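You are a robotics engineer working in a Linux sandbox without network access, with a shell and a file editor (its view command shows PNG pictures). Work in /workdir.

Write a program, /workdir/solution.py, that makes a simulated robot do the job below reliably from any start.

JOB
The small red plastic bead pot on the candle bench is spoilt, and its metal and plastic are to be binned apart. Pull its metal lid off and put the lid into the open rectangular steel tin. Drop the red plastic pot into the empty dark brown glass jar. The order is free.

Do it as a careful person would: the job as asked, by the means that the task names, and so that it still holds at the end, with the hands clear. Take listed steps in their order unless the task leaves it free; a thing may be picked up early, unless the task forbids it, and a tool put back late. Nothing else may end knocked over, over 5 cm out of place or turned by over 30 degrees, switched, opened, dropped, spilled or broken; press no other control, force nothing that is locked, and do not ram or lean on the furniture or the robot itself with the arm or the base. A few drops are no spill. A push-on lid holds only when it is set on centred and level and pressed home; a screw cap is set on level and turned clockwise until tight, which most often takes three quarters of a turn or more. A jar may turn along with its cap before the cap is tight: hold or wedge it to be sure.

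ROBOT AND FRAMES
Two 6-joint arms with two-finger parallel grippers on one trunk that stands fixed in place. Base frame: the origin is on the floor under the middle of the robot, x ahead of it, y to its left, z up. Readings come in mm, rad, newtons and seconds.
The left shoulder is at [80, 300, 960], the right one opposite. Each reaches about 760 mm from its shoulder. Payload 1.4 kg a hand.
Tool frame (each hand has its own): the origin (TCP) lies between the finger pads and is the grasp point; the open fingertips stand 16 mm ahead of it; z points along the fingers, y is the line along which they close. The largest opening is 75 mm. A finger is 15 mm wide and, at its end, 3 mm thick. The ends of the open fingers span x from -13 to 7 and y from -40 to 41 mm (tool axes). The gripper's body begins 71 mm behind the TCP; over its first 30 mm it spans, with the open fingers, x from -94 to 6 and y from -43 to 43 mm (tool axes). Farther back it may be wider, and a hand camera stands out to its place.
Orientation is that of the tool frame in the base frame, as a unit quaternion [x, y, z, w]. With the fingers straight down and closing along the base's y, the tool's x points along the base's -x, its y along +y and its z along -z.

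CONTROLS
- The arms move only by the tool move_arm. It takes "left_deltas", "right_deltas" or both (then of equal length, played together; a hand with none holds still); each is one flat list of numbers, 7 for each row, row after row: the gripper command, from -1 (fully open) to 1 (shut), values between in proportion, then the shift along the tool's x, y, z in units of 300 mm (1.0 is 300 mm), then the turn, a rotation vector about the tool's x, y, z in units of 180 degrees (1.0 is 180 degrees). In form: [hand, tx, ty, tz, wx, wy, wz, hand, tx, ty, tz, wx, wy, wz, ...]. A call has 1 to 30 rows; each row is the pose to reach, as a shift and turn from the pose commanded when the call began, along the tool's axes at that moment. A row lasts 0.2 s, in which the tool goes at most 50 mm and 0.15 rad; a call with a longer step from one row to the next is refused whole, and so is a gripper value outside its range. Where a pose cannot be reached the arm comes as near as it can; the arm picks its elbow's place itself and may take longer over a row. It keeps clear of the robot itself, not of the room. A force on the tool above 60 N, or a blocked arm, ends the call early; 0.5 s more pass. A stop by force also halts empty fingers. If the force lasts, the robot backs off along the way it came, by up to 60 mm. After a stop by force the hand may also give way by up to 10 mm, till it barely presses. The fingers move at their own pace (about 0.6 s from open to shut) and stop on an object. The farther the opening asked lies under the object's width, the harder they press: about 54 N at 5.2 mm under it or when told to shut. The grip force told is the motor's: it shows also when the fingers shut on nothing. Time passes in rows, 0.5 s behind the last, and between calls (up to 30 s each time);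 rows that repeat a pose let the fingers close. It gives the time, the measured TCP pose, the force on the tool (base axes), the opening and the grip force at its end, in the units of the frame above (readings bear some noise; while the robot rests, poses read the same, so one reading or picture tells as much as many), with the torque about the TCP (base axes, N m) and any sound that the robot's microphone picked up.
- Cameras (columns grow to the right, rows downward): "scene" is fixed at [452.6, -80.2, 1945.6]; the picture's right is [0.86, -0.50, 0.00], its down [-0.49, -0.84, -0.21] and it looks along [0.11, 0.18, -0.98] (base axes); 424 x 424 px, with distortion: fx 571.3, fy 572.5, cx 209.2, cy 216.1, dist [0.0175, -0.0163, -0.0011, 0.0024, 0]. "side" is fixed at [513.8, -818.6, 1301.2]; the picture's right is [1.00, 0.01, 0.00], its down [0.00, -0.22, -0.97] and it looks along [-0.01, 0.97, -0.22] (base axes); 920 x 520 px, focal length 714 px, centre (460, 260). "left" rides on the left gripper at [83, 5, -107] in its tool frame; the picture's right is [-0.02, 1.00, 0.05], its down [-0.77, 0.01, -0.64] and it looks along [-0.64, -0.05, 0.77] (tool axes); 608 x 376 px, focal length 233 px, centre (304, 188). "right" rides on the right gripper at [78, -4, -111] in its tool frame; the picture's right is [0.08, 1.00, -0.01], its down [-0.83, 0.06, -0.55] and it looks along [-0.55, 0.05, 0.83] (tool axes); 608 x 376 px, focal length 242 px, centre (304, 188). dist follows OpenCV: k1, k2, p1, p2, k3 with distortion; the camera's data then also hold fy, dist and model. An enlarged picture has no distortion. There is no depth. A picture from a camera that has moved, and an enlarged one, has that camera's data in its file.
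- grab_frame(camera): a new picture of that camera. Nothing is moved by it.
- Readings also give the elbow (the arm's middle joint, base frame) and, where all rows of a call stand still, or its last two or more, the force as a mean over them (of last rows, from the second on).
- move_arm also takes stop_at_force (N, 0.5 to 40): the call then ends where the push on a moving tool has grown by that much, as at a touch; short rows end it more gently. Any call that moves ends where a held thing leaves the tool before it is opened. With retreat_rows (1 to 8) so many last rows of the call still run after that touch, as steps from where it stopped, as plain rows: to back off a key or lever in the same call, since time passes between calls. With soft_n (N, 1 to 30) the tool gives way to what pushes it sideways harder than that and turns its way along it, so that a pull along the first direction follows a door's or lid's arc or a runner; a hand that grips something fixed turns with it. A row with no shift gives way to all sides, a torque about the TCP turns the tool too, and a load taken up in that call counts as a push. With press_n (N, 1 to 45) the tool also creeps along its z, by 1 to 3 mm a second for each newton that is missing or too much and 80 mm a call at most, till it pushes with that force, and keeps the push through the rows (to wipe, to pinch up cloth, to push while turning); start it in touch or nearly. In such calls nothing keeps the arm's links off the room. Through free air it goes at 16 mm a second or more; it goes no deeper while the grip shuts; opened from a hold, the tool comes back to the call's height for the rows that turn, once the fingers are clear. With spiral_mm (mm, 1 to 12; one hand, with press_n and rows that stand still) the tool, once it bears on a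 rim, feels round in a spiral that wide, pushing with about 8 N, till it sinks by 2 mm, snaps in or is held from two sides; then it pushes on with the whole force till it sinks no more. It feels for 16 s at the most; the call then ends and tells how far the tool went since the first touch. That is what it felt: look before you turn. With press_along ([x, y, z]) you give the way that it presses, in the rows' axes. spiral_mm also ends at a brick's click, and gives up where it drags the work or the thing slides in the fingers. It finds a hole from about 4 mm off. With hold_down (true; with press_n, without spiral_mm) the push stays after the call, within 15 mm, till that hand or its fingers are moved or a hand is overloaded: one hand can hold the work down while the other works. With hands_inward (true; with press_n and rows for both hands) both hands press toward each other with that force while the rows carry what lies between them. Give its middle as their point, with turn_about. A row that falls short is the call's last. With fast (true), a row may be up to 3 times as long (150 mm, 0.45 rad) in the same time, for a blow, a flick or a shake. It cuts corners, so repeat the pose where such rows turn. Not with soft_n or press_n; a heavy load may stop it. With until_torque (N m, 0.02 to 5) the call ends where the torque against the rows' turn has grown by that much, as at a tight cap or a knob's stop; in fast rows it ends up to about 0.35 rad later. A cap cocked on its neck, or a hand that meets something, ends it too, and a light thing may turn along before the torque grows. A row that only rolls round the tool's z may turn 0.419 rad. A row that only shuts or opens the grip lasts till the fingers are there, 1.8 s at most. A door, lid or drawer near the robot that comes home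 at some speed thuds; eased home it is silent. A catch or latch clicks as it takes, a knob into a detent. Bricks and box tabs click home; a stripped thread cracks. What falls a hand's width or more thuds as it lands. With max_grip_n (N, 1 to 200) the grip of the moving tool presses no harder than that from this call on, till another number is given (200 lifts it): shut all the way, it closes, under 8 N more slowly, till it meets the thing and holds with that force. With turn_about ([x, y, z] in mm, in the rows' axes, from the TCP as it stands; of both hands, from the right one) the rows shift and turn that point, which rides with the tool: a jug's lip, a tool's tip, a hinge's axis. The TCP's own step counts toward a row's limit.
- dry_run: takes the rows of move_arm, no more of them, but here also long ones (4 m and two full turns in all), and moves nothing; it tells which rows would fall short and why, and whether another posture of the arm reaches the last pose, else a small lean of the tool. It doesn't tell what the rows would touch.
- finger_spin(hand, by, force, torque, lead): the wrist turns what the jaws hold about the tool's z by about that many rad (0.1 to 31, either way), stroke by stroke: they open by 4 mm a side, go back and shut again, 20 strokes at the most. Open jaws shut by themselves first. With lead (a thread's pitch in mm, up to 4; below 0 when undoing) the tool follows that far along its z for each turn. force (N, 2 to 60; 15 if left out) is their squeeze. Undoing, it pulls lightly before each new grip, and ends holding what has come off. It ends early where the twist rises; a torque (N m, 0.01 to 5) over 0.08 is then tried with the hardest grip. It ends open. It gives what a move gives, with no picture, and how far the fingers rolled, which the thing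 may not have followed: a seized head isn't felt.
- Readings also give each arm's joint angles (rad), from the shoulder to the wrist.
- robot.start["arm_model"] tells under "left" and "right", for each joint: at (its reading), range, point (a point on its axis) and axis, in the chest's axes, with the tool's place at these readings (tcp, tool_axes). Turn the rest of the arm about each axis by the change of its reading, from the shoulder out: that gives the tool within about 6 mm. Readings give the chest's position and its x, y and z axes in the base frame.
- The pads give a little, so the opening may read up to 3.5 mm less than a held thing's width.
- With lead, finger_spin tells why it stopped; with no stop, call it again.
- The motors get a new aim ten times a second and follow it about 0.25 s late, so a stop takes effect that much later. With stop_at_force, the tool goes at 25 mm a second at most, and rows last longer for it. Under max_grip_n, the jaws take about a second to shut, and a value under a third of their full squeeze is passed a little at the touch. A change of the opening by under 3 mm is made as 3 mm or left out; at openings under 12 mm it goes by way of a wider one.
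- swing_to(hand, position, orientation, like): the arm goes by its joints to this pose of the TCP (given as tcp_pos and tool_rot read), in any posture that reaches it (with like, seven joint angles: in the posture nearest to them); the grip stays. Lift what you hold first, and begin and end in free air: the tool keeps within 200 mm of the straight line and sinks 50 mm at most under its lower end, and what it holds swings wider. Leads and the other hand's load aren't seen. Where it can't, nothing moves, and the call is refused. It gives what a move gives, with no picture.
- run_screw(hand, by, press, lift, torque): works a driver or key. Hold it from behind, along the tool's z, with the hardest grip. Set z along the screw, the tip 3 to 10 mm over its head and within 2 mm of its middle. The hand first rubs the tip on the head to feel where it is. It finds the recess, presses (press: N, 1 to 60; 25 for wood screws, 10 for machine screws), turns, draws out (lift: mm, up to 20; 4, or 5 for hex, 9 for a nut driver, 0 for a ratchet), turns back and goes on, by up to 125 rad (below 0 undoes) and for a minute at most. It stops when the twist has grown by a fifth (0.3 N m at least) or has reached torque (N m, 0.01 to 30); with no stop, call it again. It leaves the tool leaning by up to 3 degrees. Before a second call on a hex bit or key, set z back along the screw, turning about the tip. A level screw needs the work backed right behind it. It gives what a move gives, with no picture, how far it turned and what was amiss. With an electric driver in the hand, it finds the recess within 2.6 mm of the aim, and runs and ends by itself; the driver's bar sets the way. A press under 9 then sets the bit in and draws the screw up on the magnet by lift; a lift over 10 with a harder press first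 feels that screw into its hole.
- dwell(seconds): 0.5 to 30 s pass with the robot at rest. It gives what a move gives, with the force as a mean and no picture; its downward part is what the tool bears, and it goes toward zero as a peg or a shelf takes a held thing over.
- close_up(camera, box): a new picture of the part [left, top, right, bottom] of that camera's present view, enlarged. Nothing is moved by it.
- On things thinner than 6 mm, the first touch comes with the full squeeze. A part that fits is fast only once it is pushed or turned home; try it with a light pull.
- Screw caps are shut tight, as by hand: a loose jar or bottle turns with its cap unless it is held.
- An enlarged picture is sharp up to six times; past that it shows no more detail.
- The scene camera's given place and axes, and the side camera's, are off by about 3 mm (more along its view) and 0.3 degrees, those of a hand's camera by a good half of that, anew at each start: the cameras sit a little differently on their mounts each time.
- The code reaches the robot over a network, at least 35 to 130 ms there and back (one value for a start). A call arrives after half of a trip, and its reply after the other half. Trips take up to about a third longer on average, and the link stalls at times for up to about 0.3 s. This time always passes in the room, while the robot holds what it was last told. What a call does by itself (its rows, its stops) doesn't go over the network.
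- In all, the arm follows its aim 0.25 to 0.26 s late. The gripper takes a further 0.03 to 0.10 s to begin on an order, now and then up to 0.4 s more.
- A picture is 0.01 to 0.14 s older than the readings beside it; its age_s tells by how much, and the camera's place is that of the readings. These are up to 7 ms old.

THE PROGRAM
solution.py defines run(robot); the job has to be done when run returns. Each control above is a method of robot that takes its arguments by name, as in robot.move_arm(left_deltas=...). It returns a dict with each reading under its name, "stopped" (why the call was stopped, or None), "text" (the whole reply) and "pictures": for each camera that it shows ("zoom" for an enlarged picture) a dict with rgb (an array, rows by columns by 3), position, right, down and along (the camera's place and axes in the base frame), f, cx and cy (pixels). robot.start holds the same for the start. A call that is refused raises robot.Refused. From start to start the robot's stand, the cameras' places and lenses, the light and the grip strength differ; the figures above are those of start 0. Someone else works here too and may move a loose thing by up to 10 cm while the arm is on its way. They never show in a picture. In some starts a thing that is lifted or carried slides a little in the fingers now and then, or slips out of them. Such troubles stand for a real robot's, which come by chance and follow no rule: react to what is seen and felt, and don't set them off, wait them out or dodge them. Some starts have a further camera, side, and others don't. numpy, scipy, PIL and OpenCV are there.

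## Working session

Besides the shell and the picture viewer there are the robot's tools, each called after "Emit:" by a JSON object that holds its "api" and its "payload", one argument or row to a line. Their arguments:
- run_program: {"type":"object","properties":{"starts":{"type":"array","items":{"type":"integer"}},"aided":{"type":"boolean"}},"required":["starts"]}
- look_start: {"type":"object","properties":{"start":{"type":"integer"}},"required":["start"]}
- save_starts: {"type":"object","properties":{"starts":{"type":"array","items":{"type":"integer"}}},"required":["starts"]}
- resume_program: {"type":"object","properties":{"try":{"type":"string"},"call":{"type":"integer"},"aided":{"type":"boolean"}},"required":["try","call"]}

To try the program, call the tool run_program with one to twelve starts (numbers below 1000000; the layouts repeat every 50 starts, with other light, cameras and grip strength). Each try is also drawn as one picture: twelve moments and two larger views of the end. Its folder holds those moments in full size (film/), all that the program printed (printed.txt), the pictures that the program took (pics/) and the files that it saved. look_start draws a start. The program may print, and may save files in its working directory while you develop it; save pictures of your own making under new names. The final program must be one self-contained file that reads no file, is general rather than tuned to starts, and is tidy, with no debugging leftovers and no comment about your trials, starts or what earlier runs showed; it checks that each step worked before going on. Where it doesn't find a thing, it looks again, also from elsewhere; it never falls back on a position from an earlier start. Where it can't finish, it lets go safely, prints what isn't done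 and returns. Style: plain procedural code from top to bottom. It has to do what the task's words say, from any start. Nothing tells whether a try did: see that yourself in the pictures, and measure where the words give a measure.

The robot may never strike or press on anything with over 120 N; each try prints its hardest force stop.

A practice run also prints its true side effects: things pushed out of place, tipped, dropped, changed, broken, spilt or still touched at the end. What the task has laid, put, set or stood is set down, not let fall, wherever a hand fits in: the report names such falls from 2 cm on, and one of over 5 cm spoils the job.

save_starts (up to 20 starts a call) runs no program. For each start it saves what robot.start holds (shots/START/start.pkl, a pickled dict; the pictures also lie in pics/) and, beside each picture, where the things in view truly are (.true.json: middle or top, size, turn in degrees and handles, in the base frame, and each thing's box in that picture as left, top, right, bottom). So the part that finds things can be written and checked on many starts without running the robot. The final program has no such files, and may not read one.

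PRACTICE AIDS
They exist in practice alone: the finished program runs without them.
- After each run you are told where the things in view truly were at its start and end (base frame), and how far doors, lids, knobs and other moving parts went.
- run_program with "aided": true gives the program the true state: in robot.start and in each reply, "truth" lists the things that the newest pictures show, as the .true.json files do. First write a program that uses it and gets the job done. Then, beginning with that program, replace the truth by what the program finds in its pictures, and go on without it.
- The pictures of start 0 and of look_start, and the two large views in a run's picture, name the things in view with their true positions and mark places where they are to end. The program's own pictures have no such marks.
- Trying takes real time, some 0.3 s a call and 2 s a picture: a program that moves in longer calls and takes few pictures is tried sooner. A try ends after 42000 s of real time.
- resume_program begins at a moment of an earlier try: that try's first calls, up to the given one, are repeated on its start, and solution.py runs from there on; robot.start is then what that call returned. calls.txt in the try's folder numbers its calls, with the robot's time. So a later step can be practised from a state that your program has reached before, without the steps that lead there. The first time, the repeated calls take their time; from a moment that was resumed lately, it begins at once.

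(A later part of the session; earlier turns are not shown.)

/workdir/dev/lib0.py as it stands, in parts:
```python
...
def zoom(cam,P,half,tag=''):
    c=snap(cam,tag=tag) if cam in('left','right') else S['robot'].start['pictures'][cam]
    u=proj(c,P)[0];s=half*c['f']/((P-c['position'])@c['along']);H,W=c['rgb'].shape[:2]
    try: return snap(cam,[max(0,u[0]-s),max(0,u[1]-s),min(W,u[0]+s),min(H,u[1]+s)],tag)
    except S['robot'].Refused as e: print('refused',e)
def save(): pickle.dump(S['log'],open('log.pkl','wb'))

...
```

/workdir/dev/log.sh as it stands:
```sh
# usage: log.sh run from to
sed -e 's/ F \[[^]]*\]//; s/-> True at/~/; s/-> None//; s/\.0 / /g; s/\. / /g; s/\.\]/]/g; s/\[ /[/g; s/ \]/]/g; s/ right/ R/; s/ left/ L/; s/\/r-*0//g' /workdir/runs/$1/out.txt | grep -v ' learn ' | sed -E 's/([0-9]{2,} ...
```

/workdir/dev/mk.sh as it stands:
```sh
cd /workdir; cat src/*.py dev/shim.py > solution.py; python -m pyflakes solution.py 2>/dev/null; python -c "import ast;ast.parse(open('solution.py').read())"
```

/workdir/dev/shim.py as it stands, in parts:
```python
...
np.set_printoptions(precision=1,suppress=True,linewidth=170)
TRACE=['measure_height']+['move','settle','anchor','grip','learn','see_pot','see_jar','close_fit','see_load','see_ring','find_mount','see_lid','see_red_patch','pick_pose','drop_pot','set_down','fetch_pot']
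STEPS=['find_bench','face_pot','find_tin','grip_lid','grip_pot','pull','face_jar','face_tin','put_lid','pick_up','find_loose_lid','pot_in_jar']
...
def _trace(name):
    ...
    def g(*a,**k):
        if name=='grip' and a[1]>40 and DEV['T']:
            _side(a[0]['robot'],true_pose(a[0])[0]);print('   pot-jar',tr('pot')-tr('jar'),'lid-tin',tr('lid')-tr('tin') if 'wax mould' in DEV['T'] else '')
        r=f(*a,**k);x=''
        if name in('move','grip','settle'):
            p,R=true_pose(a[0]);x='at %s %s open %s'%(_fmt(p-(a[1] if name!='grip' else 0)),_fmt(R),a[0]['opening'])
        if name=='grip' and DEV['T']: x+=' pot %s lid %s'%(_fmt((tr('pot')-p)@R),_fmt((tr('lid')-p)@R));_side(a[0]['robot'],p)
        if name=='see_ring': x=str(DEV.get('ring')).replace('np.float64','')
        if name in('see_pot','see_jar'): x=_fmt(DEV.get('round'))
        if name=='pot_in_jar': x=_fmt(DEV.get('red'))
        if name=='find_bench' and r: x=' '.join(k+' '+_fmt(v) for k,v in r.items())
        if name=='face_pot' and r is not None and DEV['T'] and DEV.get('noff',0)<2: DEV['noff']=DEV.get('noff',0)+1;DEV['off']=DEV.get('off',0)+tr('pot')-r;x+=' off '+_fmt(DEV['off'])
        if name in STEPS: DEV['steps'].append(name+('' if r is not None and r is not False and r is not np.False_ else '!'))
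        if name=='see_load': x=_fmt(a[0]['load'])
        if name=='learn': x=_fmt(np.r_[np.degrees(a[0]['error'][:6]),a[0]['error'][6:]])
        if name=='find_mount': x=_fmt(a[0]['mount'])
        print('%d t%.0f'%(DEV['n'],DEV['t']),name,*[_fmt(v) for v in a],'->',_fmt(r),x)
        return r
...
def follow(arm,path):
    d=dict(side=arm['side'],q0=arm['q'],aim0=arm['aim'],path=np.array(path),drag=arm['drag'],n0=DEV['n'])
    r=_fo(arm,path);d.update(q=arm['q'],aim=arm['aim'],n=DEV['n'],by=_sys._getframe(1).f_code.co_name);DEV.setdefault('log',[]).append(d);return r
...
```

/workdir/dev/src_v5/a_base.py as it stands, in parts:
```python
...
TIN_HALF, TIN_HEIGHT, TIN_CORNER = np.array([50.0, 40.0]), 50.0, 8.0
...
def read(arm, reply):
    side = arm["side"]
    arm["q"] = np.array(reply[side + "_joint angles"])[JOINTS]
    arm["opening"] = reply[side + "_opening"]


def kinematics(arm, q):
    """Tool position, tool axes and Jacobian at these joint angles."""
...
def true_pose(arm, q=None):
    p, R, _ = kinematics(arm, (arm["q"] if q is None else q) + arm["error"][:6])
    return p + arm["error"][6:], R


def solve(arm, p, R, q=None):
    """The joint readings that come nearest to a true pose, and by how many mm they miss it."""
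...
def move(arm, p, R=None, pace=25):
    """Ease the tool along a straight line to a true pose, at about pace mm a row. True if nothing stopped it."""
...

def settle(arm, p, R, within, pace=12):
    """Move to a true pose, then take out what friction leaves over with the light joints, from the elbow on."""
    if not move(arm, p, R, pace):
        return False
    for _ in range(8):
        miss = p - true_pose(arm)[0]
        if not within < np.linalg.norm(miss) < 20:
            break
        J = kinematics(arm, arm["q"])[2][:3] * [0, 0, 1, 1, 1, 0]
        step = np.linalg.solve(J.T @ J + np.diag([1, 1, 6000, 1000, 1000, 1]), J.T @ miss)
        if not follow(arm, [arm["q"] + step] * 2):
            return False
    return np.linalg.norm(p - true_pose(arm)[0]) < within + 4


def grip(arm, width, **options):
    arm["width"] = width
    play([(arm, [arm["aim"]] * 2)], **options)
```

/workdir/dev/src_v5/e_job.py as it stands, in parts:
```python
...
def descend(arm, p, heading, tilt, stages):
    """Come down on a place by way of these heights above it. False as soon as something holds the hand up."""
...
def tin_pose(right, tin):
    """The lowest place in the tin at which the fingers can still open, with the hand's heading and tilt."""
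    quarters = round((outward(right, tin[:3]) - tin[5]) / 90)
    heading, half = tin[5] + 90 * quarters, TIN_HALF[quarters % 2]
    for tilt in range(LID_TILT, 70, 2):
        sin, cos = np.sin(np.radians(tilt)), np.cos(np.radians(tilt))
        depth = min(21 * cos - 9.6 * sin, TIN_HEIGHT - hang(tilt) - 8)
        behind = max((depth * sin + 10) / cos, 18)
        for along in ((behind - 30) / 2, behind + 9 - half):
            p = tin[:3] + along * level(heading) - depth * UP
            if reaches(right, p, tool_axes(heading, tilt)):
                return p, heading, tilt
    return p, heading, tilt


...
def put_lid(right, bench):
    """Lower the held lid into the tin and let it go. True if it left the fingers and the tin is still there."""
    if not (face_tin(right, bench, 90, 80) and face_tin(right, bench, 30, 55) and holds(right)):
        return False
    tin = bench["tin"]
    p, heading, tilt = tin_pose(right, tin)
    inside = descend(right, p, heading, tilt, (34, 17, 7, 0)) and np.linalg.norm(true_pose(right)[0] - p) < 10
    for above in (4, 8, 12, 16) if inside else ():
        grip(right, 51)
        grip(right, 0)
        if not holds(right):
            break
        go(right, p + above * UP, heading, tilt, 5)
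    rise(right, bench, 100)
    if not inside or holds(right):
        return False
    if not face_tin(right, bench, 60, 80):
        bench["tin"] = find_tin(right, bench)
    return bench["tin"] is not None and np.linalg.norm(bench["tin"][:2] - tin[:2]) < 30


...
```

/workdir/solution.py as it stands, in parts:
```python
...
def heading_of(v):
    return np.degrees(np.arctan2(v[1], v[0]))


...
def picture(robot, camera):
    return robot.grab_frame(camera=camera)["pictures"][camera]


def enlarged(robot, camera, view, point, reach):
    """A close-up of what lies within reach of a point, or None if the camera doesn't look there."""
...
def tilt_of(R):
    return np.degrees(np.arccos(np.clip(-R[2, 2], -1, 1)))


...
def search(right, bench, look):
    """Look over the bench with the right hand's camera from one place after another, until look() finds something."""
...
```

```bash
cd /workdir && sed -i 's/,max_grip_n=200);say(.hard.,r)/);say("soft",r)/' solution.py && tail -5 solution.py; ls runs/029_start30242/film runs/029_start30242/pics | tr '\n' ' '
```

```text
    say('start',robot.start)
    r=robot.move_arm(right_deltas=[1,0,0,0,0,0,0]*2);say("soft",r)
    up=Rotation.from_quat(r['right_tool_rot']).as_matrix().T@UP/300
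    for i in range(5):
        say('up',robot.move_arm(right_deltas=[float(v) for k in range(1,5) for v in [1,*(up*3*k),0,0,0]]))
runs/029_start30242/film: 00_0s.png 01_1s.png 02_17s.png 03_31s.png 04_53s.png 05_68s.png 06_86s.png 07_110s.png 08_139s.png 09_167s.png 10_198s.png 11_219s.png  runs/029_start30242/pics: 000_left.json 000_left.png 000_right.json 000_right.png 000_scene.json 000_scene.png 000_side.json 000_side.png 001_scene.json 001_scene.png 002_zoom.json 002_zoom.png 003_scene.json 003_scene.png 004_scene.json 004_scene.png 005_zoom.json 005_zoom.png 006_zoom.json 006_zoom.png 007_scene.json 007_scene.png 013_scene.json 013_scene.png 014_zoom.json 014_zoom.png 015_zoom.json 015_zoom.png 017_zoom.json 017_zoom.png 018_right.json 018_right.png 019_zoom.json 019_zoom.png 020_right.json 020_right.png 021_zoom.json 021_zoom.png 024_right.json 024_right.png 025_zoom.json 025_zoom.png 026_scene.json 026_scene.png 027_zoom.json 027_zoom.png 028_zoom.json 028_zoom.png 029_zoom.json 029_zoom.png 030_zoom.json 030_zoom.png 031_zoom.json 031_zoom.png 033_scene.json 033_scene.png 034_zoom.json 034_zoom.png 035_zoom.json 035_zoom.png 037_zoom.json 037_zoom.png 038_right.json 038_right.png 039_zoom.json 039_zoom.png 042_right.json 042_right.png 043_zoom.json 043_zoom.png 045_right.json 045_right.png 046_zoom.json 046_zoom.png 048_right.json 048_right.png 049_zoom.json 049_zoom.png 053_left.json 053_left.png 054_zoom.json 054_zoom.png 057_left.json 057_left.png 058_zoom.json 058_zoom.png 073_scene.json 073_scene.png 074_zoom.json 074_zoom.png 083_scene.json 083_scene.png 084_zoom.json 084_zoom.png 085_zoom.json 085_zoom.png 086_scene.json 086_scene.png 087_zoom.json 087_zoom.png 088_zoom.json 088_zoom.png 090_right.json 090_right.png 091_zoom.json 091_zoom.png 094_right.json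 094_right.png 095_zoom.json 095_zoom.png 103_right.json 103_right.png 104_zoom.json 104_zoom.png 107_right.json 107_right.png 108_zoom.json 108_zoom.png 111_right.json 111_right.png 112_zoom.json 112_zoom.png 115_right.json 115_right.png 116_zoom.json 116_zoom.png 119_right.json 119_right.png 120_zoom.json 120_zoom.png 123_right.json 123_right.png 124_zoom.json 124_zoom.png 127_right.json 127_right.png 128_zoom.json 128_zoom.png 130_right.json 130_right.png 132_zoom.json 132_zoom.png 134_right.json 134_right.png 135_zoom.json 135_zoom.png 143_right.json 143_right.png 144_zoom.json 144_zoom.png 147_right.json 147_right.png 148_zoom.json 148_zoom.png 154_right.json 154_right.png 155_zoom.json 155_zoom.png 157_right.json 157_right.png 158_zoom.json 158_zoom.png 164_right.json 164_right.png 165_zoom.json 165_zoom.png 167_right.json 167_right.png 168_zoom.json 168_zoom.png 181_scene.json 181_scene.png 183_left.json 183_left.png 192_scene.json 192_scene.png 193_zoom.json 193_zoom.png 198_scene.json 198_scene.png 199_zoom.json 199_zoom.png 200_left.json 200_left.png 201_zoom.json 201_zoom.png 202_right.json 202_right.png 203_zoom.json 203_zoom.png 206_zoom.json 206_zoom.png 211_scene.json 211_scene.png 212_zoom.json 212_zoom.png 213_zoom.json 213_zoom.png 214_zoom.json 214_zoom.png 
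```

Emit:
{"api": "resume_program", "payload": {
  "try": "029_start30242",
  "call": 88,
  "aided": true
}}

```text
start 30242: the program ran to its end; ended at 89 s after 20 calls; force stops 0; side effects: bead jar/cap is still touched; picture: runs/033_start30242/film.png
truly, at the start (base frame, mm): pot of beads middle [510.0, -192.0, 924.0], turned -11.0 degrees; empty candle jar middle [711.0, -35.0, 943.0], turned -17.0 degrees; bead pot lid middle [510.0, -192.0, 949.0], turned -11.0 degrees; wax mould middle [641.0, -322.0, 929.0], turned -22.0 degrees; wax block middle [569.0, 73.0, 926.0], turned -134.0 degrees; grimy ring middle [639.0, -455.0, 907.0], turned 7.0 degrees; wax blocks drawer middle [641.0, -151.0, 688.0], slid to 0.0 (shut 0.0, open 400.0); wicks drawer middle [675.0, 384.0, 688.0], slid to 0.0 (shut 0.0, open 400.0); wax melter tap middle [747.0, 346.0, 1088.0], turned to 0.0 degrees (shut 0.0, open 90.0); wax melter temperature dial middle [795.0, 312.0, 994.0], turned to 0.0 degrees (shut 0.0, open 180.0); ultrasonic cleaner start key middle [746.0, -567.0, 936.0], slid to -0.0 (shut 0.0, open 2.0)
truly, at the end (base frame, mm): pot of beads middle [515.0, -182.0, 924.0], turned -8.0 degrees; empty candle jar middle [711.0, -35.0, 943.0], turned -17.0 degrees; bead pot lid middle [637.0, -325.0, 944.0], turned -86.0 degrees; wax mould middle [640.0, -325.0, 929.0], turned -20.0 degrees; grimy ring middle [639.0, -455.0, 907.0], turned 7.0 degrees; ultrasonic cleaner start key middle [746.0, -567.0, 936.0], slid to -0.0 (shut 0.0, open 2.0); ultrasonic cleaner middle [829.0, -532.0, 940.0], turned -94.0 degrees; wax block middle [569.0, 73.0, 926.0], turned -134.0 degrees; cleaning pot middle [842.0, -533.0, 993.0],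 turned -4.0 degrees; wax melter tap middle [747.0, 346.0, 1088.0], turned to 0.0 degrees (shut 0.0, open 90.0); wax blocks drawer middle [641.0, -151.0, 688.0], slid to 0.0 (shut 0.0, open 400.0); wax melter temperature dial middle [795.0, 312.0, 994.0], turned to 0.0 degrees (shut 0.0, open 180.0); wicks drawer middle [675.0, 384.0, 688.0], slid to 0.0 (shut 0.0, open 400.0); ultrasonic cleaner cord middle [995.0, -537.0, 929.0]; wax melter middle [838.0, 369.0, 1039.0], turned -94.0 degrees
truly, parts that move: wax blocks drawer slides from 0 (shut) to 400 (open) mm: 0 at the start, 0 to 0 on the way, 0 at the end; wicks drawer slides from 0 (shut) to 400 (open) mm: 0 at the start, 0 to 0 on the way, 0 at the end; wax melter tap turns from 0 (shut) to 90 (open) degrees: 0 at the start, 0 to 0 on the way, 0 at the end; wax melter temperature dial turns from 0 (shut) to 180 (open) degrees: 0 at the start, 0 to 0 on the way, 0 at the end; ultrasonic cleaner start key slides from 0 (shut) to 2 (open) mm: -0 at the start, -0 to -0 on the way, -0 at the end
start [ 627.8 -321.   929. ] 44.3 30.3 [-12.3, 0.8, -2.0] [([639.0, -325.0, 929.0], 0), ([637.0, -323.0, 921.0], 1)]
soft [ 627.8 -321.1  929.2] 44.3 30.8 [-5.7, -0.4, 1.7] [([639.0, -325.0, 929.0], 0), ([637.0, -323.0, 921.0], 1)]
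up [ 624.9 -321.2  930.8] 44.5 31.9 [-11.2, 0.9, -2.5] [([640.0, -325.0, 929.0], 0), ([636.0, -324.0, 920.0], 3)]
up [ 624.4 -321.8  941.9] 44.5 31.6 [-5.9, 0.9, -1.1] [([640.0, -325.0, 929.0], 0), ([640.0, -325.0, 929.0], 3)]
up [ 624.6 -321.9  942.9] 44.5 31.8 [-3.4, 0.2, -1.0] [([640.0, -325.0, 929.0], 0), ([640.0, -325.0, 930.0], 3)]
up [ 623.2 -321.7  947.4] 44.5 31.8 [-0.8, -0.5, 0.0] [([640.0, -325.0, 929.0], 0), ([639.0, -325.0, 936.0], 3)]
up [ 622.8 -322.1  947.6] 44.5 31.7 [-0.7, 0.4, -0.7] [([640.0, -325.0, 929.0], 0), ([637.0, -325.0, 944.0], 3)]
```

```bash
cd /workdir && cat src/*.py > solution.py && cat >> solution.py <<'EOF'

def run(robot):
    np.set_printoptions(precision=1,suppress=True)
    def say(n,r):
        T={t['name']:t for t in robot.grab_frame(camera='scene').get('truth',[])+robot.grab_frame(camera='right').get('truth',[])}
        R=Rotation.from_quat(r['right_tool_rot']).as_matrix()
        print(n,np.array(r['right_tcp_pos']),heading_of(R[:,1])-90,tilt_of(R),r['right_opening'],r['right_grasp_force'],r['right_ft_force'],[T[k] for k in('wax mould','bead pot lid') if k in T])
        return T
    T=say('start',robot.start)
    v=picture(robot,'side')
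    enlarged(robot,'side',v,np.array(T['wax mould']['centre']),90)
    v=picture(robot,'scene')
    enlarged(robot,'scene',v,np.array(T['wax mould']['centre']),90)
EOF
```

```text
(no output)
```

Emit:
{"api": "resume_program", "payload": {
  "try": "029_start30242",
  "call": 89,
  "aided": true
}}

```text
start 30242: the program ran to its end; ended at 84 s after 6 calls; force stops 0; side effects: mould was pushed out of place; bead jar/cap is still touched; mould is still touched; picture: runs/034_start30242/film.png
truly, at the start (base frame, mm): pot of beads middle [510.0, -192.0, 924.0], turned -11.0 degrees; empty candle jar middle [711.0, -35.0, 943.0], turned -17.0 degrees; bead pot lid middle [510.0, -192.0, 949.0], turned -11.0 degrees; wax mould middle [641.0, -322.0, 929.0], turned -22.0 degrees; wax block middle [569.0, 73.0, 926.0], turned -134.0 degrees; grimy ring middle [639.0, -455.0, 907.0], turned 7.0 degrees; wax blocks drawer middle [641.0, -151.0, 688.0], slid to 0.0 (shut 0.0, open 400.0); wicks drawer middle [675.0, 384.0, 688.0], slid to 0.0 (shut 0.0, open 400.0); wax melter tap middle [747.0, 346.0, 1088.0], turned to 0.0 degrees (shut 0.0, open 90.0); wax melter temperature dial middle [795.0, 312.0, 994.0], turned to 0.0 degrees (shut 0.0, open 180.0); ultrasonic cleaner start key middle [746.0, -567.0, 936.0], slid to -0.0 (shut 0.0, open 2.0)
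truly, at the end (base frame, mm): pot of beads middle [515.0, -182.0, 924.0], turned -8.0 degrees; empty candle jar middle [711.0, -35.0, 943.0], turned -17.0 degrees; bead pot lid middle [635.0, -323.0, 991.0], turned -85.0 degrees; wax mould middle [637.0, -323.0, 1000.0], turned -20.0 degrees; grimy ring middle [639.0, -455.0, 907.0], turned 7.0 degrees; ultrasonic cleaner start key middle [746.0, -567.0, 936.0], slid to -0.0 (shut 0.0, open 2.0); wax block middle [569.0, 73.0, 926.0], turned -134.0 degrees; ultrasonic cleaner middle [829.0, -532.0, 940.0], turned -94.0 degrees; cleaning pot middle [842.0, -533.0, 993.0], turned -4.0 degrees; wax melter tap middle [747.0, 346.0, 1088.0], turned to 0.0 degrees (shut 0.0, open 90.0); wax melter temperature dial middle [795.0, 312.0, 994.0], turned to 0.0 degrees (shut 0.0, open 180.0); wax blocks drawer middle [641.0, -151.0, 688.0], slid to 0.0 (shut 0.0, open 400.0); wicks drawer middle [675.0, 384.0, 688.0], slid to 0.0 (shut 0.0, open 400.0); ultrasonic cleaner cord middle [995.0, -537.0, 929.0]; wax melter middle [838.0, 369.0, 1039.0], turned -94.0 degrees
truly, parts that move: wax blocks drawer slides from 0 (shut) to 400 (open) mm: 0 at the start, 0 to 0 on the way, 0 at the end; wicks drawer slides from 0 (shut) to 400 (open) mm: 0 at the start, 0 to 0 on the way, 0 at the end; wax melter tap turns from 0 (shut) to 90 (open) degrees: 0 at the start, 0 to 0 on the way, 0 at the end; wax melter temperature dial turns from 0 (shut) to 180 (open) degrees: 0 at the start, 0 to 0 on the way, 0 at the end; ultrasonic cleaner start key slides from 0 (shut) to 2 (open) mm: -0 at the start, -0 to -0 on the way, -0 at the end
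start [ 625.9 -317.4  997.9] -23.626492768611087 38.110568779794725 44.3 30.5 [-2.5, -0.3, -3.9] [{'name': 'wax mould', 'centre': [637.0, -323.0, 1000.0], 'size': [100.0, 80.0, 50.0], 'yaw': -20.0, 'tilt': 6, 'foot_top_z': [969.0, 1030.0]}, {'name': 'bead pot lid', 'centre': [635.0, -323.0, 991.0], 'size': [46.0, 46.0, 10.0], 'yaw': -85.0, 'tilt': 5, 'foot_top_z': [984.0, 999.0]}]
```

```bash
cd /workdir && ls runs/034_start30242/pics && python -c "
from PIL import Image
import glob
fs=sorted(glob.glob('runs/034_start30242/pics/*zoom.png'))+sorted(glob.glob('runs/034_start30242/pics/*right.png'))[-1:]
ims=[Image.open(f) for f in fs]
W=sum(i.width for i in ims[:2]);H=max(i.height for i in ims[:2])+ims[2].height
o=Image.new('RGB',(W,H));x=0
for i in ims[:2]:o.paste(i,(x,0));x+=i.width
o.paste(ims[2],(0,H-ims[2].height))
o.save('v.png')"
```

```text
105_scene.json
105_scene.png
106_right.json
106_right.png
107_side.json
107_side.png
108_zoom.json
108_zoom.png
109_scene.json
109_scene.png
110_zoom.json
110_zoom.png
```

View /workdir/v.png

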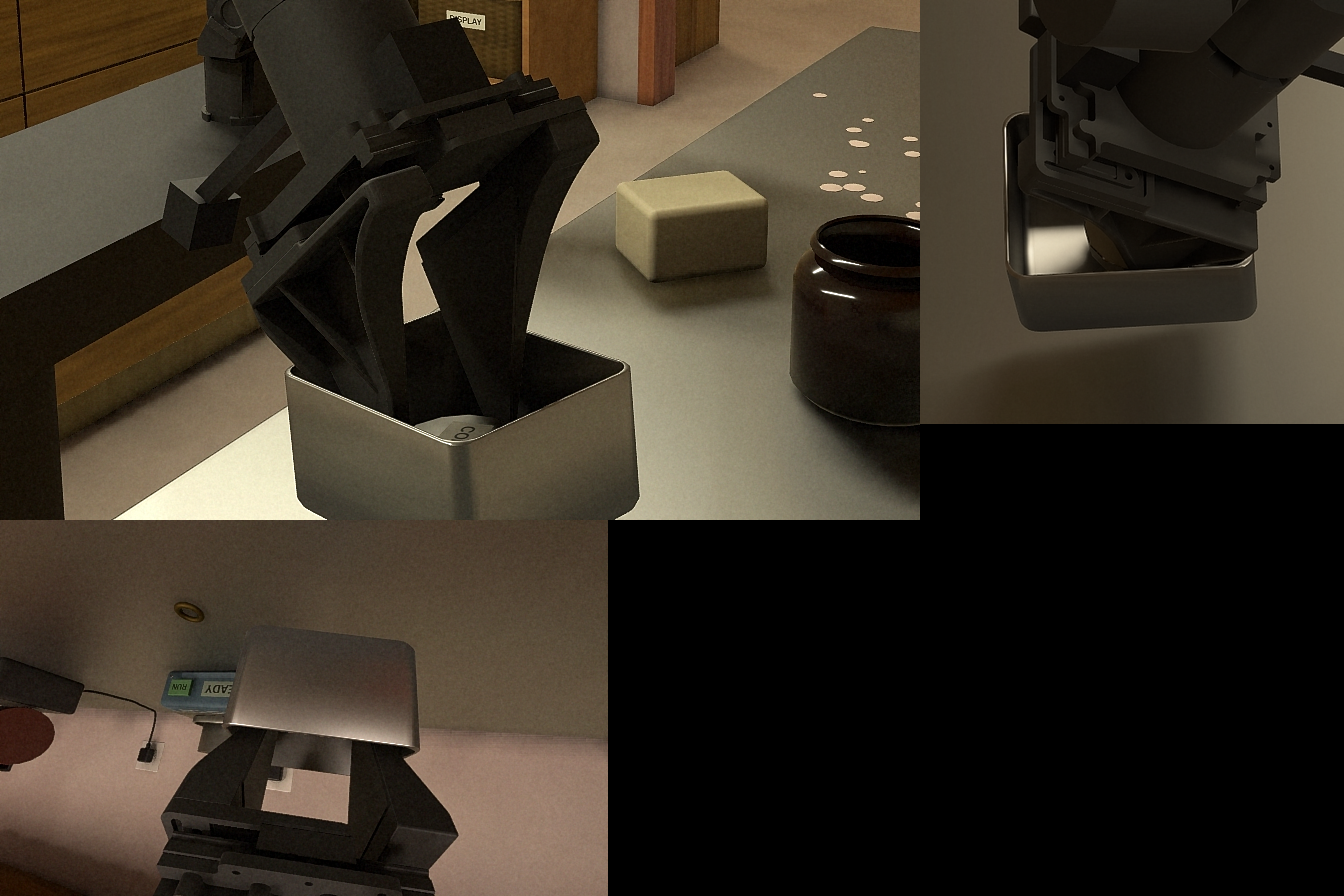

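```bash
cd /workdir && python - <<'EOF'
import re
p='src/a_base.py';s=open(p).read()
old=s[s.index('def settle('):s.index('def grip(')]
new='''def trim(arm, p, within):
    """Go the last few mm to a true place with the light joints alone, from the elbow on, which stick less."""
    for _ in range(8):
        miss = p - true_pose(arm)[0]
        if not within < np.linalg.norm(miss) < 20:
            break
        J = kinematics(arm, arm["q"])[2][:3] * [0, 0, 1, 1, 1, 0]
        step = np.linalg.solve(J.T @ J + np.diag([1, 1, 6000, 1000, 1000, 1]), J.T @ miss)
        if not follow(arm, [arm["q"] + step] * 2):
            return False
    return True


def settle(arm, p, R, within, pace=12):
    """Move to a true pose with care. True if the tool got there."""
    return move(arm, p, R, pace) and trim(arm, p, within) and np.linalg.norm(p - true_pose(arm)[0]) < within + 4


'''
open(p,'w').write(s.replace(old,new))
p='src/e_job.py';s=open(p).read()
s=s.replace('''    inside = descend(right, p, heading, tilt, (34, 17, 7, 0)) and np.linalg.norm(true_pose(right)[0] - p) < 10
''','''    lowered = descend(right, p, heading, tilt, (34, 18, 8)) and trim(right, p, 3)
    inside = lowered and np.linalg.norm(true_pose(right)[0] - p) < 10
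''')
s=s.replace("depth = min(21 * cos - 9.6 * sin, TIN_HEIGHT","depth = min(21 * cos - 9.6 * sin - 1, TIN_HEIGHT")
open(p,'w').write(s)
p='dev/shim.py';s=open(p).read()
s=s.replace("TRACE=['measure_height']","TRACE=['measure_height','trim']").replace("if name in('move','grip','settle'):","if name in('move','grip','settle','trim'):")
open(p,'w').write(s)
EOF
sh dev/mk.sh
```

```text
(no output)
```

Emit:
{"api": "run_program", "payload": {
  "starts": [30242,30140,30343,30444,30546,30648],
  "aided": true
}}

```text
start 30242: the program ran to its end; ended at 97 s after 109 calls; force stops 0; side effects: none; picture: runs/035_start30242/film.png
truly, at the start (base frame, mm): pot of beads middle [510.0, -192.0, 924.0], turned -11.0 degrees; empty candle jar middle [711.0, -35.0, 943.0], turned -17.0 degrees; bead pot lid middle [510.0, -192.0, 949.0], turned -11.0 degrees; wax mould middle [641.0, -322.0, 929.0], turned -22.0 degrees; wax block middle [569.0, 73.0, 926.0], turned -134.0 degrees; grimy ring middle [639.0, -455.0, 907.0], turned 7.0 degrees; wax blocks drawer middle [641.0, -151.0, 688.0], slid to 0.0 (shut 0.0, open 400.0); wicks drawer middle [675.0, 384.0, 688.0], slid to 0.0 (shut 0.0, open 400.0); wax melter tap middle [747.0, 346.0, 1088.0], turned to 0.0 degrees (shut 0.0, open 90.0); wax melter temperature dial middle [795.0, 312.0, 994.0], turned to 0.0 degrees (shut 0.0, open 180.0); ultrasonic cleaner start key middle [746.0, -567.0, 936.0], slid to -0.0 (shut 0.0, open 2.0)
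truly, at the end (base frame, mm): pot of beads middle [710.0, -41.0, 930.0], turned -23.0 degrees; empty candle jar middle [708.0, -27.0, 943.0], turned -14.0 degrees; bead pot lid middle [628.0, -324.0, 913.0], turned -86.0 degrees; wax mould middle [639.0, -324.0, 929.0], turned -21.0 degrees; grimy ring middle [639.0, -455.0, 907.0], turned 7.0 degrees; wax block middle [569.0, 73.0, 926.0], turned -134.0 degrees; wax melter tap middle [747.0, 346.0, 1088.0], turned to 0.0 degrees (shut 0.0, open 90.0); wax melter temperature dial middle [795.0, 312.0, 994.0], turned to 0.0 degrees (shut 0.0, open 180.0); ultrasonic cleaner start key middle [746.0, -567.0, 936.0], slid to -0.0 (shut 0.0, open 2.0); wax melter middle [838.0, 369.0, 1039.0], turned -94.0 degrees
truly, parts that move: wax blocks drawer slides from 0 (shut) to 400 (open) mm: 0 at the start, 0 to 0 on the way, 0 at the end; wicks drawer slides from 0 (shut) to 400 (open) mm: 0 at the start, 0 to 0 on the way, 0 at the end; wax melter tap turns from 0 (shut) to 90 (open) degrees: 0 at the start, 0 to 0 on the way, 0 at the end; wax melter temperature dial turns from 0 (shut) to 180 (open) degrees: 0 at the start, 0 to 0 on the way, 0 at the end; ultrasonic cleaner start key slides from 0 (shut) to 2 (open) mm: -0 at the start, -0 to -0 on the way, -0 at the end
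Done: the lid is in the tin and the pot is in the jar.

start 30140: the program ran to its end; ended at 95 s after 105 calls; force stops 0; side effects: none; picture: runs/035_start30140/film.png
truly, at the start (base frame, mm): pot of beads middle [526.0, -51.0, 919.0], turned -4.0 degrees; empty candle jar middle [702.0, 156.0, 938.0], turned -5.0 degrees; grimy ring middle [592.0, -364.0, 902.0], turned -9.0 degrees; wax block middle [618.0, 242.0, 920.0], turned -64.0 degrees; bead pot lid middle [526.0, -51.0, 944.0], turned -4.0 degrees; wax mould middle [669.0, -168.0, 924.0], turned -6.0 degrees; wicks drawer middle [609.0, 542.0, 683.0], slid to 0.0 (shut 0.0, open 400.0); scent oils drawer middle [695.0, -528.0, 683.0], slid to 0.0 (shut 0.0, open 400.0); ultrasonic cleaner start key middle [815.0, -390.0, 931.0], slid to -0.0 (shut 0.0, open 2.0); wax blocks drawer middle [652.0, 7.0, 683.0], slid to 0.0 (shut 0.0, open 400.0)
truly, at the end (base frame, mm): pot of beads middle [690.0, 160.0, 925.0], turned 18.0 degrees; empty candle jar middle [699.0, 157.0, 938.0], turned -4.0 degrees; grimy ring middle [592.0, -364.0, 902.0], turned -9.0 degrees; wax block middle [618.0, 242.0, 920.0], turned -64.0 degrees; bead pot lid middle [655.0, -167.0, 908.0], turned -73.0 degrees; wax mould middle [668.0, -170.0, 924.0], turned -5.0 degrees; ultrasonic cleaner start key middle [815.0, -390.0, 931.0], slid to -0.0 (shut 0.0, open 2.0); tarnished bangle middle [646.0, -684.0, 904.0], turned 5.0 degrees
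truly, parts that move: wicks drawer slides from 0 (shut) to 400 (open) mm: 0 at the start, 0 to 0 on the way, 0 at the end; scent oils drawer slides from 0 (shut) to 400 (open) mm: 0 at the start, 0 to 0 on the way, 0 at the end; ultrasonic cleaner start key slides from 0 (shut) to 2 (open) mm: -0 at the start, -0 to -0 on the way, -0 at the end; wax blocks drawer slides from 0 (shut) to 400 (open) mm: 0 at the start, 0 to 0 on the way, 0 at the end; wax melter temperature dial turns from 0 (shut) to 180 (open) degrees: 0 at the start, 0 to 0 on the way, 0 at the end; wax melter tap turns from 0 (shut) to 90 (open) degrees: 0 at the start, 0 to 0 on the way, 0 at the end; wax melter lid turns from 0 (shut) to 100 (open) degrees: -0 at the start, -0 to -0 on the way, -0 at the end
Done: the lid is in the tin and the pot is in the jar.

start 30343: the program ran to its end; ended at 98 s after 105 calls; force stops 0; side effects: none; picture: runs/035_start30343/film.png
truly, at the start (base frame, mm): pot of beads middle [537.0, -149.0, 919.0], turned 14.0 degrees; empty candle jar middle [715.0, 14.0, 938.0], turned 9.0 degrees; bead pot lid middle [537.0, -149.0, 945.0], turned 14.0 degrees; wax block middle [622.0, 159.0, 923.0], turned -69.0 degrees; grimy ring middle [610.0, -491.0, 902.0], turned -4.0 degrees; wax mould middle [699.0, -281.0, 924.0], turned 11.0 degrees; wicks drawer middle [661.0, 413.0, 684.0], slid to 0.0 (shut 0.0, open 400.0); wax blocks drawer middle [654.0, -124.0, 684.0], slid to 0.0 (shut 0.0, open 400.0); wax melter tap middle [735.0, 379.0, 1083.0], turned to 0.0 degrees (shut 0.0, open 90.0); wax melter temperature dial middle [784.0, 346.0, 989.0], turned to 0.0 degrees (shut 0.0, open 180.0); ultrasonic cleaner start key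 middle [780.0, -534.0, 931.0], slid to -0.0 (shut 0.0, open 2.0)
truly, at the end (base frame, mm): pot of beads middle [709.0, 2.0, 925.0], turned -107.0 degrees; empty candle jar middle [716.0, 14.0, 938.0], turned 12.0 degrees; wax block middle [622.0, 159.0, 923.0], turned -69.0 degrees; grimy ring middle [610.0, -491.0, 902.0], turned -4.0 degrees; bead pot lid middle [689.0, -285.0, 908.0], turned -33.0 degrees; wax mould middle [699.0, -282.0, 924.0], turned 12.0 degrees; wax melter tap middle [735.0, 379.0, 1083.0], turned to 0.0 degrees (shut 0.0, open 90.0); wax melter temperature dial middle [784.0, 346.0, 989.0], turned to 0.0 degrees (shut 0.0, open 180.0); wicks drawer middle [661.0, 413.0, 684.0], slid to 0.0 (shut 0.0, open 400.0); ultrasonic cleaner start key middle [780.0, -534.0, 931.0], slid to -0.0 (shut 0.0, open 2.0); wax melter middle [825.0, 406.0, 1034.0], turned -91.0 degrees
truly, parts that move: wicks drawer slides from 0 (shut) to 400 (open) mm: 0 at the start, 0 to 0 on the way, 0 at the end; wax blocks drawer slides from 0 (shut) to 400 (open) mm: 0 at the start, 0 to 0 on the way, 0 at the end; wax melter tap turns from 0 (shut) to 90 (open) degrees: 0 at the start, 0 to 0 on the way, 0 at the end; wax melter temperature dial turns from 0 (shut) to 180 (open) degrees: 0 at the start, 0 to 0 on the way, 0 at the end; ultrasonic cleaner start key slides from 0 (shut) to 2 (open) mm: -0 at the start, -0 to -0 on the way, -0 at the end; wax melter lid turns from 0 (shut) to 100 (open) degrees: -0 at the start, -0 to -0 on the way, -0 at the end
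Done: the lid is in the tin and the pot is in the jar.

start 30444: the program ran to its end; ended at 99 s after 103 calls; force stops 0; side effects: none; picture: runs/035_start30444/film.png
truly, at the start (base frame, mm): pot of beads middle [533.0, -122.0, 926.0], turned 8.0 degrees; empty candle jar middle [726.0, 60.0, 944.0], turned -12.0 degrees; bead pot lid middle [533.0, -122.0, 951.0], turned 8.0 degrees; wax block middle [644.0, 186.0, 930.0], turned -46.0 degrees; wax mould middle [669.0, -229.0, 931.0], turned 0.0 degrees; grimy ring middle [671.0, -418.0, 909.0], turned 10.0 degrees; wicks drawer middle [662.0, 465.0, 690.0], slid to 0.0 (shut 0.0, open 400.0); wax blocks drawer middle [657.0, -71.0, 690.0], slid to 0.0 (shut 0.0, open 400.0); wax melter temperature dial middle [785.0, 399.0, 996.0], turned to 0.0 degrees (shut 0.0, open 180.0); wax melter tap middle [736.0, 431.0, 1089.0], turned to 0.0 degrees (shut 0.0, open 90.0); scent oils drawer middle [652.0, -608.0, 690.0], slid to 0.0 (shut 0.0, open 400.0)
truly, at the end (base frame, mm): pot of beads middle [729.0, 74.0, 932.0], turned 78.0 degrees; empty candle jar middle [728.0, 62.0, 944.0], turned -15.0 degrees; wax block middle [644.0, 186.0, 930.0], turned -46.0 degrees; bead pot lid middle [654.0, -230.0, 915.0], turned -46.0 degrees; wax mould middle [668.0, -231.0, 931.0], turned 1.0 degrees; grimy ring middle [671.0, -418.0, 909.0], turned 10.0 degrees; wax melter tap middle [736.0, 431.0, 1089.0], turned to 0.0 degrees (shut 0.0, open 90.0); wax melter temperature dial middle [785.0, 399.0, 996.0], turned to 0.0 degrees (shut 0.0, open 180.0); ultrasonic cleaner start key middle [783.0, -481.0, 938.0], slid to -0.0 (shut 0.0, open 2.0); wicks drawer middle [662.0, 465.0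, 690.0], slid to 0.0 (shut 0.0, open 400.0)
truly, parts that move: wicks drawer slides from 0 (shut) to 400 (open) mm: 0 at the start, 0 to 0 on the way, 0 at the end; wax blocks drawer slides from 0 (shut) to 400 (open) mm: 0 at the start, 0 to 0 on the way, 0 at the end; wax melter temperature dial turns from 0 (shut) to 180 (open) degrees: 0 at the start, 0 to 0 on the way, 0 at the end; wax melter tap turns from 0 (shut) to 90 (open) degrees: 0 at the start, 0 to 0 on the way, 0 at the end; scent oils drawer slides from 0 (shut) to 400 (open) mm: 0 at the start, 0 to 0 on the way, 0 at the end; ultrasonic cleaner start key slides from 0 (shut) to 2 (open) mm: -0 at the start, -0 to -0 on the way, -0 at the end
Done: the lid is in the tin and the pot is in the jar.

start 30546: the program ran to its end; ended at 106 s after 105 calls; force stops 0; side effects: none; picture: runs/035_start30546/film.png
truly, at the start (base frame, mm): pot of beads middle [552.0, -135.0, 913.0], turned -17.0 degrees; empty candle jar middle [720.0, 31.0, 932.0], turned -13.0 degrees; bead pot lid middle [552.0, -135.0, 939.0], turned -17.0 degrees; wax block middle [558.0, 141.0, 917.0], turned -58.0 degrees; grimy ring middle [678.0, -442.0, 896.0], turned 5.0 degrees; wax mould middle [712.0, -242.0, 918.0], turned 11.0 degrees; wicks drawer middle [655.0, 445.0, 678.0], slid to 0.0 (shut 0.0, open 400.0); wax blocks drawer middle [661.0, -91.0, 678.0], slid to 0.0 (shut 0.0, open 400.0); wax melter tap middle [729.0, 413.0, 1077.0], turned to 0.0 degrees (shut 0.0, open 90.0); wax melter temperature dial middle [780.0, 382.0, 983.0], turned to 0.0 degrees (shut 0.0, open 180.0); ultrasonic cleaner start key middle [797.0, -498.0, 925.0], slid to -0.0 (shut 0.0, open 2.0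)
truly, at the end (base frame, mm): pot of beads middle [704.0, 38.0, 919.0], turned 69.0 degrees; empty candle jar middle [718.0, 32.0, 932.0], turned -13.0 degrees; wax block middle [558.0, 141.0, 917.0], turned -58.0 degrees; grimy ring middle [678.0, -442.0, 896.0], turned 5.0 degrees; bead pot lid middle [704.0, -243.0, 902.0], turned -62.0 degrees; wax mould middle [714.0, -242.0, 918.0], turned 11.0 degrees; wax melter tap middle [729.0, 413.0, 1077.0], turned to 0.0 degrees (shut 0.0, open 90.0); wax melter temperature dial middle [780.0, 382.0, 983.0], turned to 0.0 degrees (shut 0.0, open 180.0); ultrasonic cleaner start key middle [797.0, -498.0, 925.0], slid to -0.0 (shut 0.0, open 2.0)
truly, parts that move: wicks drawer slides from 0 (shut) to 400 (open) mm: 0 at the start, 0 to 0 on the way, 0 at the end; wax blocks drawer slides from 0 (shut) to 400 (open) mm: 0 at the start, 0 to 0 on the way, 0 at the end; wax melter tap turns from 0 (shut) to 90 (open) degrees: 0 at the start, 0 to 0 on the way, 0 at the end; wax melter temperature dial turns from 0 (shut) to 180 (open) degrees: 0 at the start, 0 to 0 on the way, 0 at the end; ultrasonic cleaner start key slides from 0 (shut) to 2 (open) mm: -0 at the start, -0 to -0 on the way, -0 at the end
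Done: the lid is in the tin and the pot is in the jar.

start 30648: the program ran to its end; ended at 92 s after 101 calls; force stops 0; side effects: none; picture: runs/035_start30648/film.png
truly, at the start (base frame, mm): pot of beads middle [521.0, -146.0, 920.0], turned -13.0 degrees; empty candle jar middle [712.0, 29.0, 939.0], turned -1.0 degrees; grimy ring middle [567.0, -369.0, 903.0], turned 10.0 degrees; wax block middle [552.0, 184.0, 922.0], turned -54.0 degrees; bead pot lid middle [521.0, -146.0, 945.0], turned -13.0 degrees; wax mould middle [680.0, -277.0, 925.0], turned -7.0 degrees; wicks drawer middle [642.0, 443.0, 685.0], slid to 0.0 (shut 0.0, open 400.0); wax blocks drawer middle [647.0, -93.0, 685.0], slid to 0.0 (shut 0.0, open 400.0); wax melter tap middle [716.0, 411.0, 1084.0], turned to 0.0 degrees (shut 0.0, open 90.0); wax melter temperature dial middle [766.0, 380.0, 990.0], turned to 0.0 degrees (shut 0.0, open 180.0)
truly, at the end (base frame, mm): pot of beads middle [723.0, 25.0, 928.0], turned 104.0 degrees; empty candle jar middle [713.0, 29.0, 939.0], turned -1.0 degrees; grimy ring middle [567.0, -369.0, 903.0], turned 10.0 degrees; wax block middle [552.0, 184.0, 922.0], turned -54.0 degrees; bead pot lid middle [665.0, -278.0, 909.0], turned -77.0 degrees; wax mould middle [679.0, -280.0, 925.0], turned -6.0 degrees; wax melter tap middle [716.0, 411.0, 1084.0], turned to 0.0 degrees (shut 0.0, open 90.0); wax melter temperature dial middle [766.0, 380.0, 990.0], turned to 0.0 degrees (shut 0.0, open 180.0); ultrasonic cleaner start key middle [781.0, -500.0, 932.0], slid to -0.0 (shut 0.0, open 2.0); wicks drawer middle [642.0, 443.0, 685.0], slid to 0.0 (shut 0.0, open 400.0); wax melter middle [806.0, 440.0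, 1035.0], turned -89.0 degrees
truly, parts that move: wicks drawer slides from 0 (shut) to 400 (open) mm: 0 at the start, 0 to 0 on the way, 0 at the end; wax blocks drawer slides from 0 (shut) to 400 (open) mm: 0 at the start, 0 to 0 on the way, 0 at the end; wax melter tap turns from 0 (shut) to 90 (open) degrees: 0 at the start, 0 to 0 on the way, 0 at the end; wax melter temperature dial turns from 0 (shut) to 180 (open) degrees: 0 at the start, 0 to 0 on the way, 0 at the end; ultrasonic cleaner start key slides from 0 (shut) to 2 (open) mm: -0 at the start, -0 to -0 on the way, -0 at the end; scent oils drawer slides from 0 (shut) to 400 (open) mm: 0 at the start, 0 to 0 on the way, 0 at the end
Done: the lid is in the tin and the pot is in the jar.
```

```bash
cd /workdir && for s in 30242 30140 30343 30444 30546 30648; do echo == $s; sh dev/log.sh 035_start$s | grep -B6 -A1 'grip R 51' | grep -v face_tin | cut -c1-150; done
```

```text
== 30242
100 t84 move R [635 -317 976] h-22/t39 13.50 ~ [2 -1 0.9] h-22/t39 open 44.5
101 t86 move R [635 -317 960] h-22/t37 9.50 ~ [-3.4 -0.1 -4] h-22/t36 open 44.5
102 t86 move R [635 -317 950] h-22/t37 7.00 ~ [0.3 -0 -6.3] h-22/t36 open 44.5
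102 t86 trim R [635 -317 942] 3 ~ [0.3 -0 1.7] h-22/t36 open 44.5
   pot-jar [ 2 -14 -13] lid-tin [1 -3  4]
103 t88 grip R 51  at [637 -317 947] h-22/t37 open 51 pot [40 286 -6.3] lid [25 -6.4 25]
104 t90 grip R 0  at [637 -317 952] h-22/t37 open 0 pot [43 286 -1.5] lid [28 -7 28]
== 30140
91 t79 move R [645 -158 966] h-7/t43 13.50 ~ [-2.4 -0.2 0.1] h-7/t43 open 44.7
92 t80 move R [645 -158 950] h-7/t41 9.50 ~ [-2.1 -1.1 -5.3] h-7/t41 open 44.7
93 t81 move R [645 -158 940] h-7/t41 7.00 ~ [-0.2 0.6 -1.1] h-7/t41 open 44.7
95 t83 trim R [645 -158 932] 3 ~ [-0.5 0.4 1.2] h-7/t41 open 44.7
   pot-jar [-9   3 -13] lid-tin [-10  -1   5]
98 t85 grip R 51  at [645 -158 933] h-7/t41 open 50 pot [9.2 326 11] lid [16 -2.9 24]
100 t87 grip R 0  at [645 -158 934] h-7/t41 open 0 pot [10 325 11] lid [17 -3.1 25]
== 30343
95 t83 move R [684 -279 959] h13/t43 13.50 ~ [-0.7 0.2 1] h13/t43 open 44.3
96 t84 move R [684 -279 943] h13/t43 9.50 ~ [1.2 0.7 -1.6] h12/t43 open 44.3
97 t85 move R [684 -279 933] h13/t41 7.00 ~ [1.8 -0.2 0.8] h13/t41 open 44.3
98 t86 trim R [684 -279 925] 3 ~ [-0.5 0.1 -2.9] h13/t40 open 44.3
   pot-jar [-7 -12 -13] lid-tin [-11  -3   0]
99 t88 grip R 51  at [683 -279 921] h13/t40 open 48 pot [-67 271 62] lid [5.6 -3.2 21]
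100 t90 grip R 0  at [683 -279 922] h13/t40 open 0 pot [-67 271 63] lid [6.7 -4.2 23]
== 30444
92 t84 move R [647 -234 964] h2/t41 13.50 ~ [-0.3 1.8 3] h2/t42 open 44.6
93 t85 move R [647 -234 948] h2/t39 9.50 ~ [1.9 -1 -0.4] h2/t39 open 44.6
94 t86 move R [647 -234 938] h2/t37 7.00 ~ [0.4 -0 0.9] h2/t37 open 44.6
96 t88 trim R [647 -234 930] 3 ~ [-0.3 0.1 1.7] h2/t37 open 44.6
   pot-jar [ 1  12 -12] lid-tin [-14   1   3]
97 t89 grip R 51  at [646 -233 931] h2/t37 open 50 pot [-68 303 65] lid [9.3 1.9 26]
98 t92 grip R 0  at [647 -233 932] h2/t37 open 0 pot [-68 303 65] lid [9.8 1.9 26]
== 30546
94 t89 move R [694 -259 955] h13/t47 13.50 ~ [0.4 0 0] h13/t48 open 44.6
95 t91 move R [694 -259 939] h13/t47 9.50 ~ [-0.2 1.7 -4.5] h13/t46 open 44.6
96 t92 move R [694 -259 929] h13/t45 7.00 ~ [0.9 1.2 3.6] h13/t46 open 44.6
98 t94 trim R [694 -259 921] 3 ~ [-1.2 1 -1.8] h13/t44 open 44.6
   pot-jar [-14   6 -13] lid-tin [-10  -1   6]
99 t95 grip R 51  at [696 -258 922] h14/t45 open 50 pot [-46 275 61] lid [12 2.7 27]
100 t98 grip R 0  at [694 -257 920] h14/t45 open 0 pot [-49 274 61] lid [9.8 1.1 27]
== 30648
88 t78 move R [655 -278 963] h-6/t39 13.50 ~ [0.3 1.6 1.9] h-6/t39 open 45.1
89 t79 move R [655 -278 947] h-6/t37 9.50 ~ [1 0.8 2.6] h-6/t37 open 45.1
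90 t80 move R [655 -278 937] h-6/t37 7.00 ~ [-1.7 0.2 -5.4] h-6/t36 open 45.1
91 t81 trim R [655 -278 929] 3 ~ [-1.3 -1 1] h-6/t36 open 45.1
   pot-jar [10  -4 -11] lid-tin [-16   0   4]
94 t82 grip R 51  at [655 -279 931] h-6/t37 open 51 pot [-24 309 24] lid [9.1 2.2 25]
96 t85 grip R 0  at [655 -280 929] h-6/t37 open 0 pot [-25 310 22] lid [7.9 3.4 24]
```

```bash
cd /workdir && cp -r src dev/src_v6 && cat src/*.py > solution.py && python - <<'EOF'
import ast,re,collections
s=open('solution.py').read();t=ast.parse(s)
names=collections.Counter(n.id for n in ast.walk(t) if isinstance(n,ast.Name) and isinstance(n.ctx,ast.Load))
defs=[n.name for n in t.body if isinstance(n,ast.FunctionDef)]+[x.id for n in t.body if isinstance(n,ast.Assign) for x in ast.walk(n.targets[0]) if isinstance(x,ast.Name)]
print('unused',[d for d in defs if not names[d]], 'dups',[d for d,c in collections.Counter(defs).items() if c>1])
print([l for l in s.split('\n') if re.search(r'truth|DEV|open\(|imwrite|pickle',l)], max(len(l) for l in s.split('\n')))
EOF
cat dev/summ.py | head -40; ls runs/029_start30140; cat runs/029_start30140/printed.txt
```

```text
unused ['run'] dups []
[] 132
import pickle,json,glob,os,sys
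import numpy as np
S=sorted(int(os.path.basename(p)) for p in glob.glob('shots/*'))
for s in S:
    d=pickle.load(open(f'shots/{s}/start.pkl','rb'))
    T={}
    for f in glob.glob(f'shots/{s}/pics/*.true.json'):
        for t in json.load(open(f))['things']: T[t['name']]=t
    p=np.array(T['pot of beads']['centre']);j=np.array(T['empty candle jar']['centre']);m=np.array(T['wax mould']['centre']);w=np.array(T['wax block']['centre'])
    dr=T['wax blocks drawer'];h=np.array(dr['handles'][0]);n=(np.array(dr['centre'])-h)[:2];n/=np.linalg.norm(n)
    print(s,int('side' in d['pictures']),p,T['pot of beads']['size'][0],'jar',j[:2],T['empty candle jar']['size'][0],'rL %.0f'%(np.hypot(j[0]-60,j[1]-300)-20),'tin',m[:2],T['wax mould']['yaw'],'rR %.0f'%(np.hypot(m[0]-60,m[1]+300)-20),'wax',w[:2],'edge yaw %.0f d %.0f'%(np.degrees(np.arctan2(n[1],n[0])),(p-h)[:2]@n), int(d['left_tcp_pos'][0]),int(d['right_tcp_pos'][0]))
calls.txt
film
film.png
pics
printed.txt
solution.py
Done: the lid is in the tin and the pot is in the jar.
```

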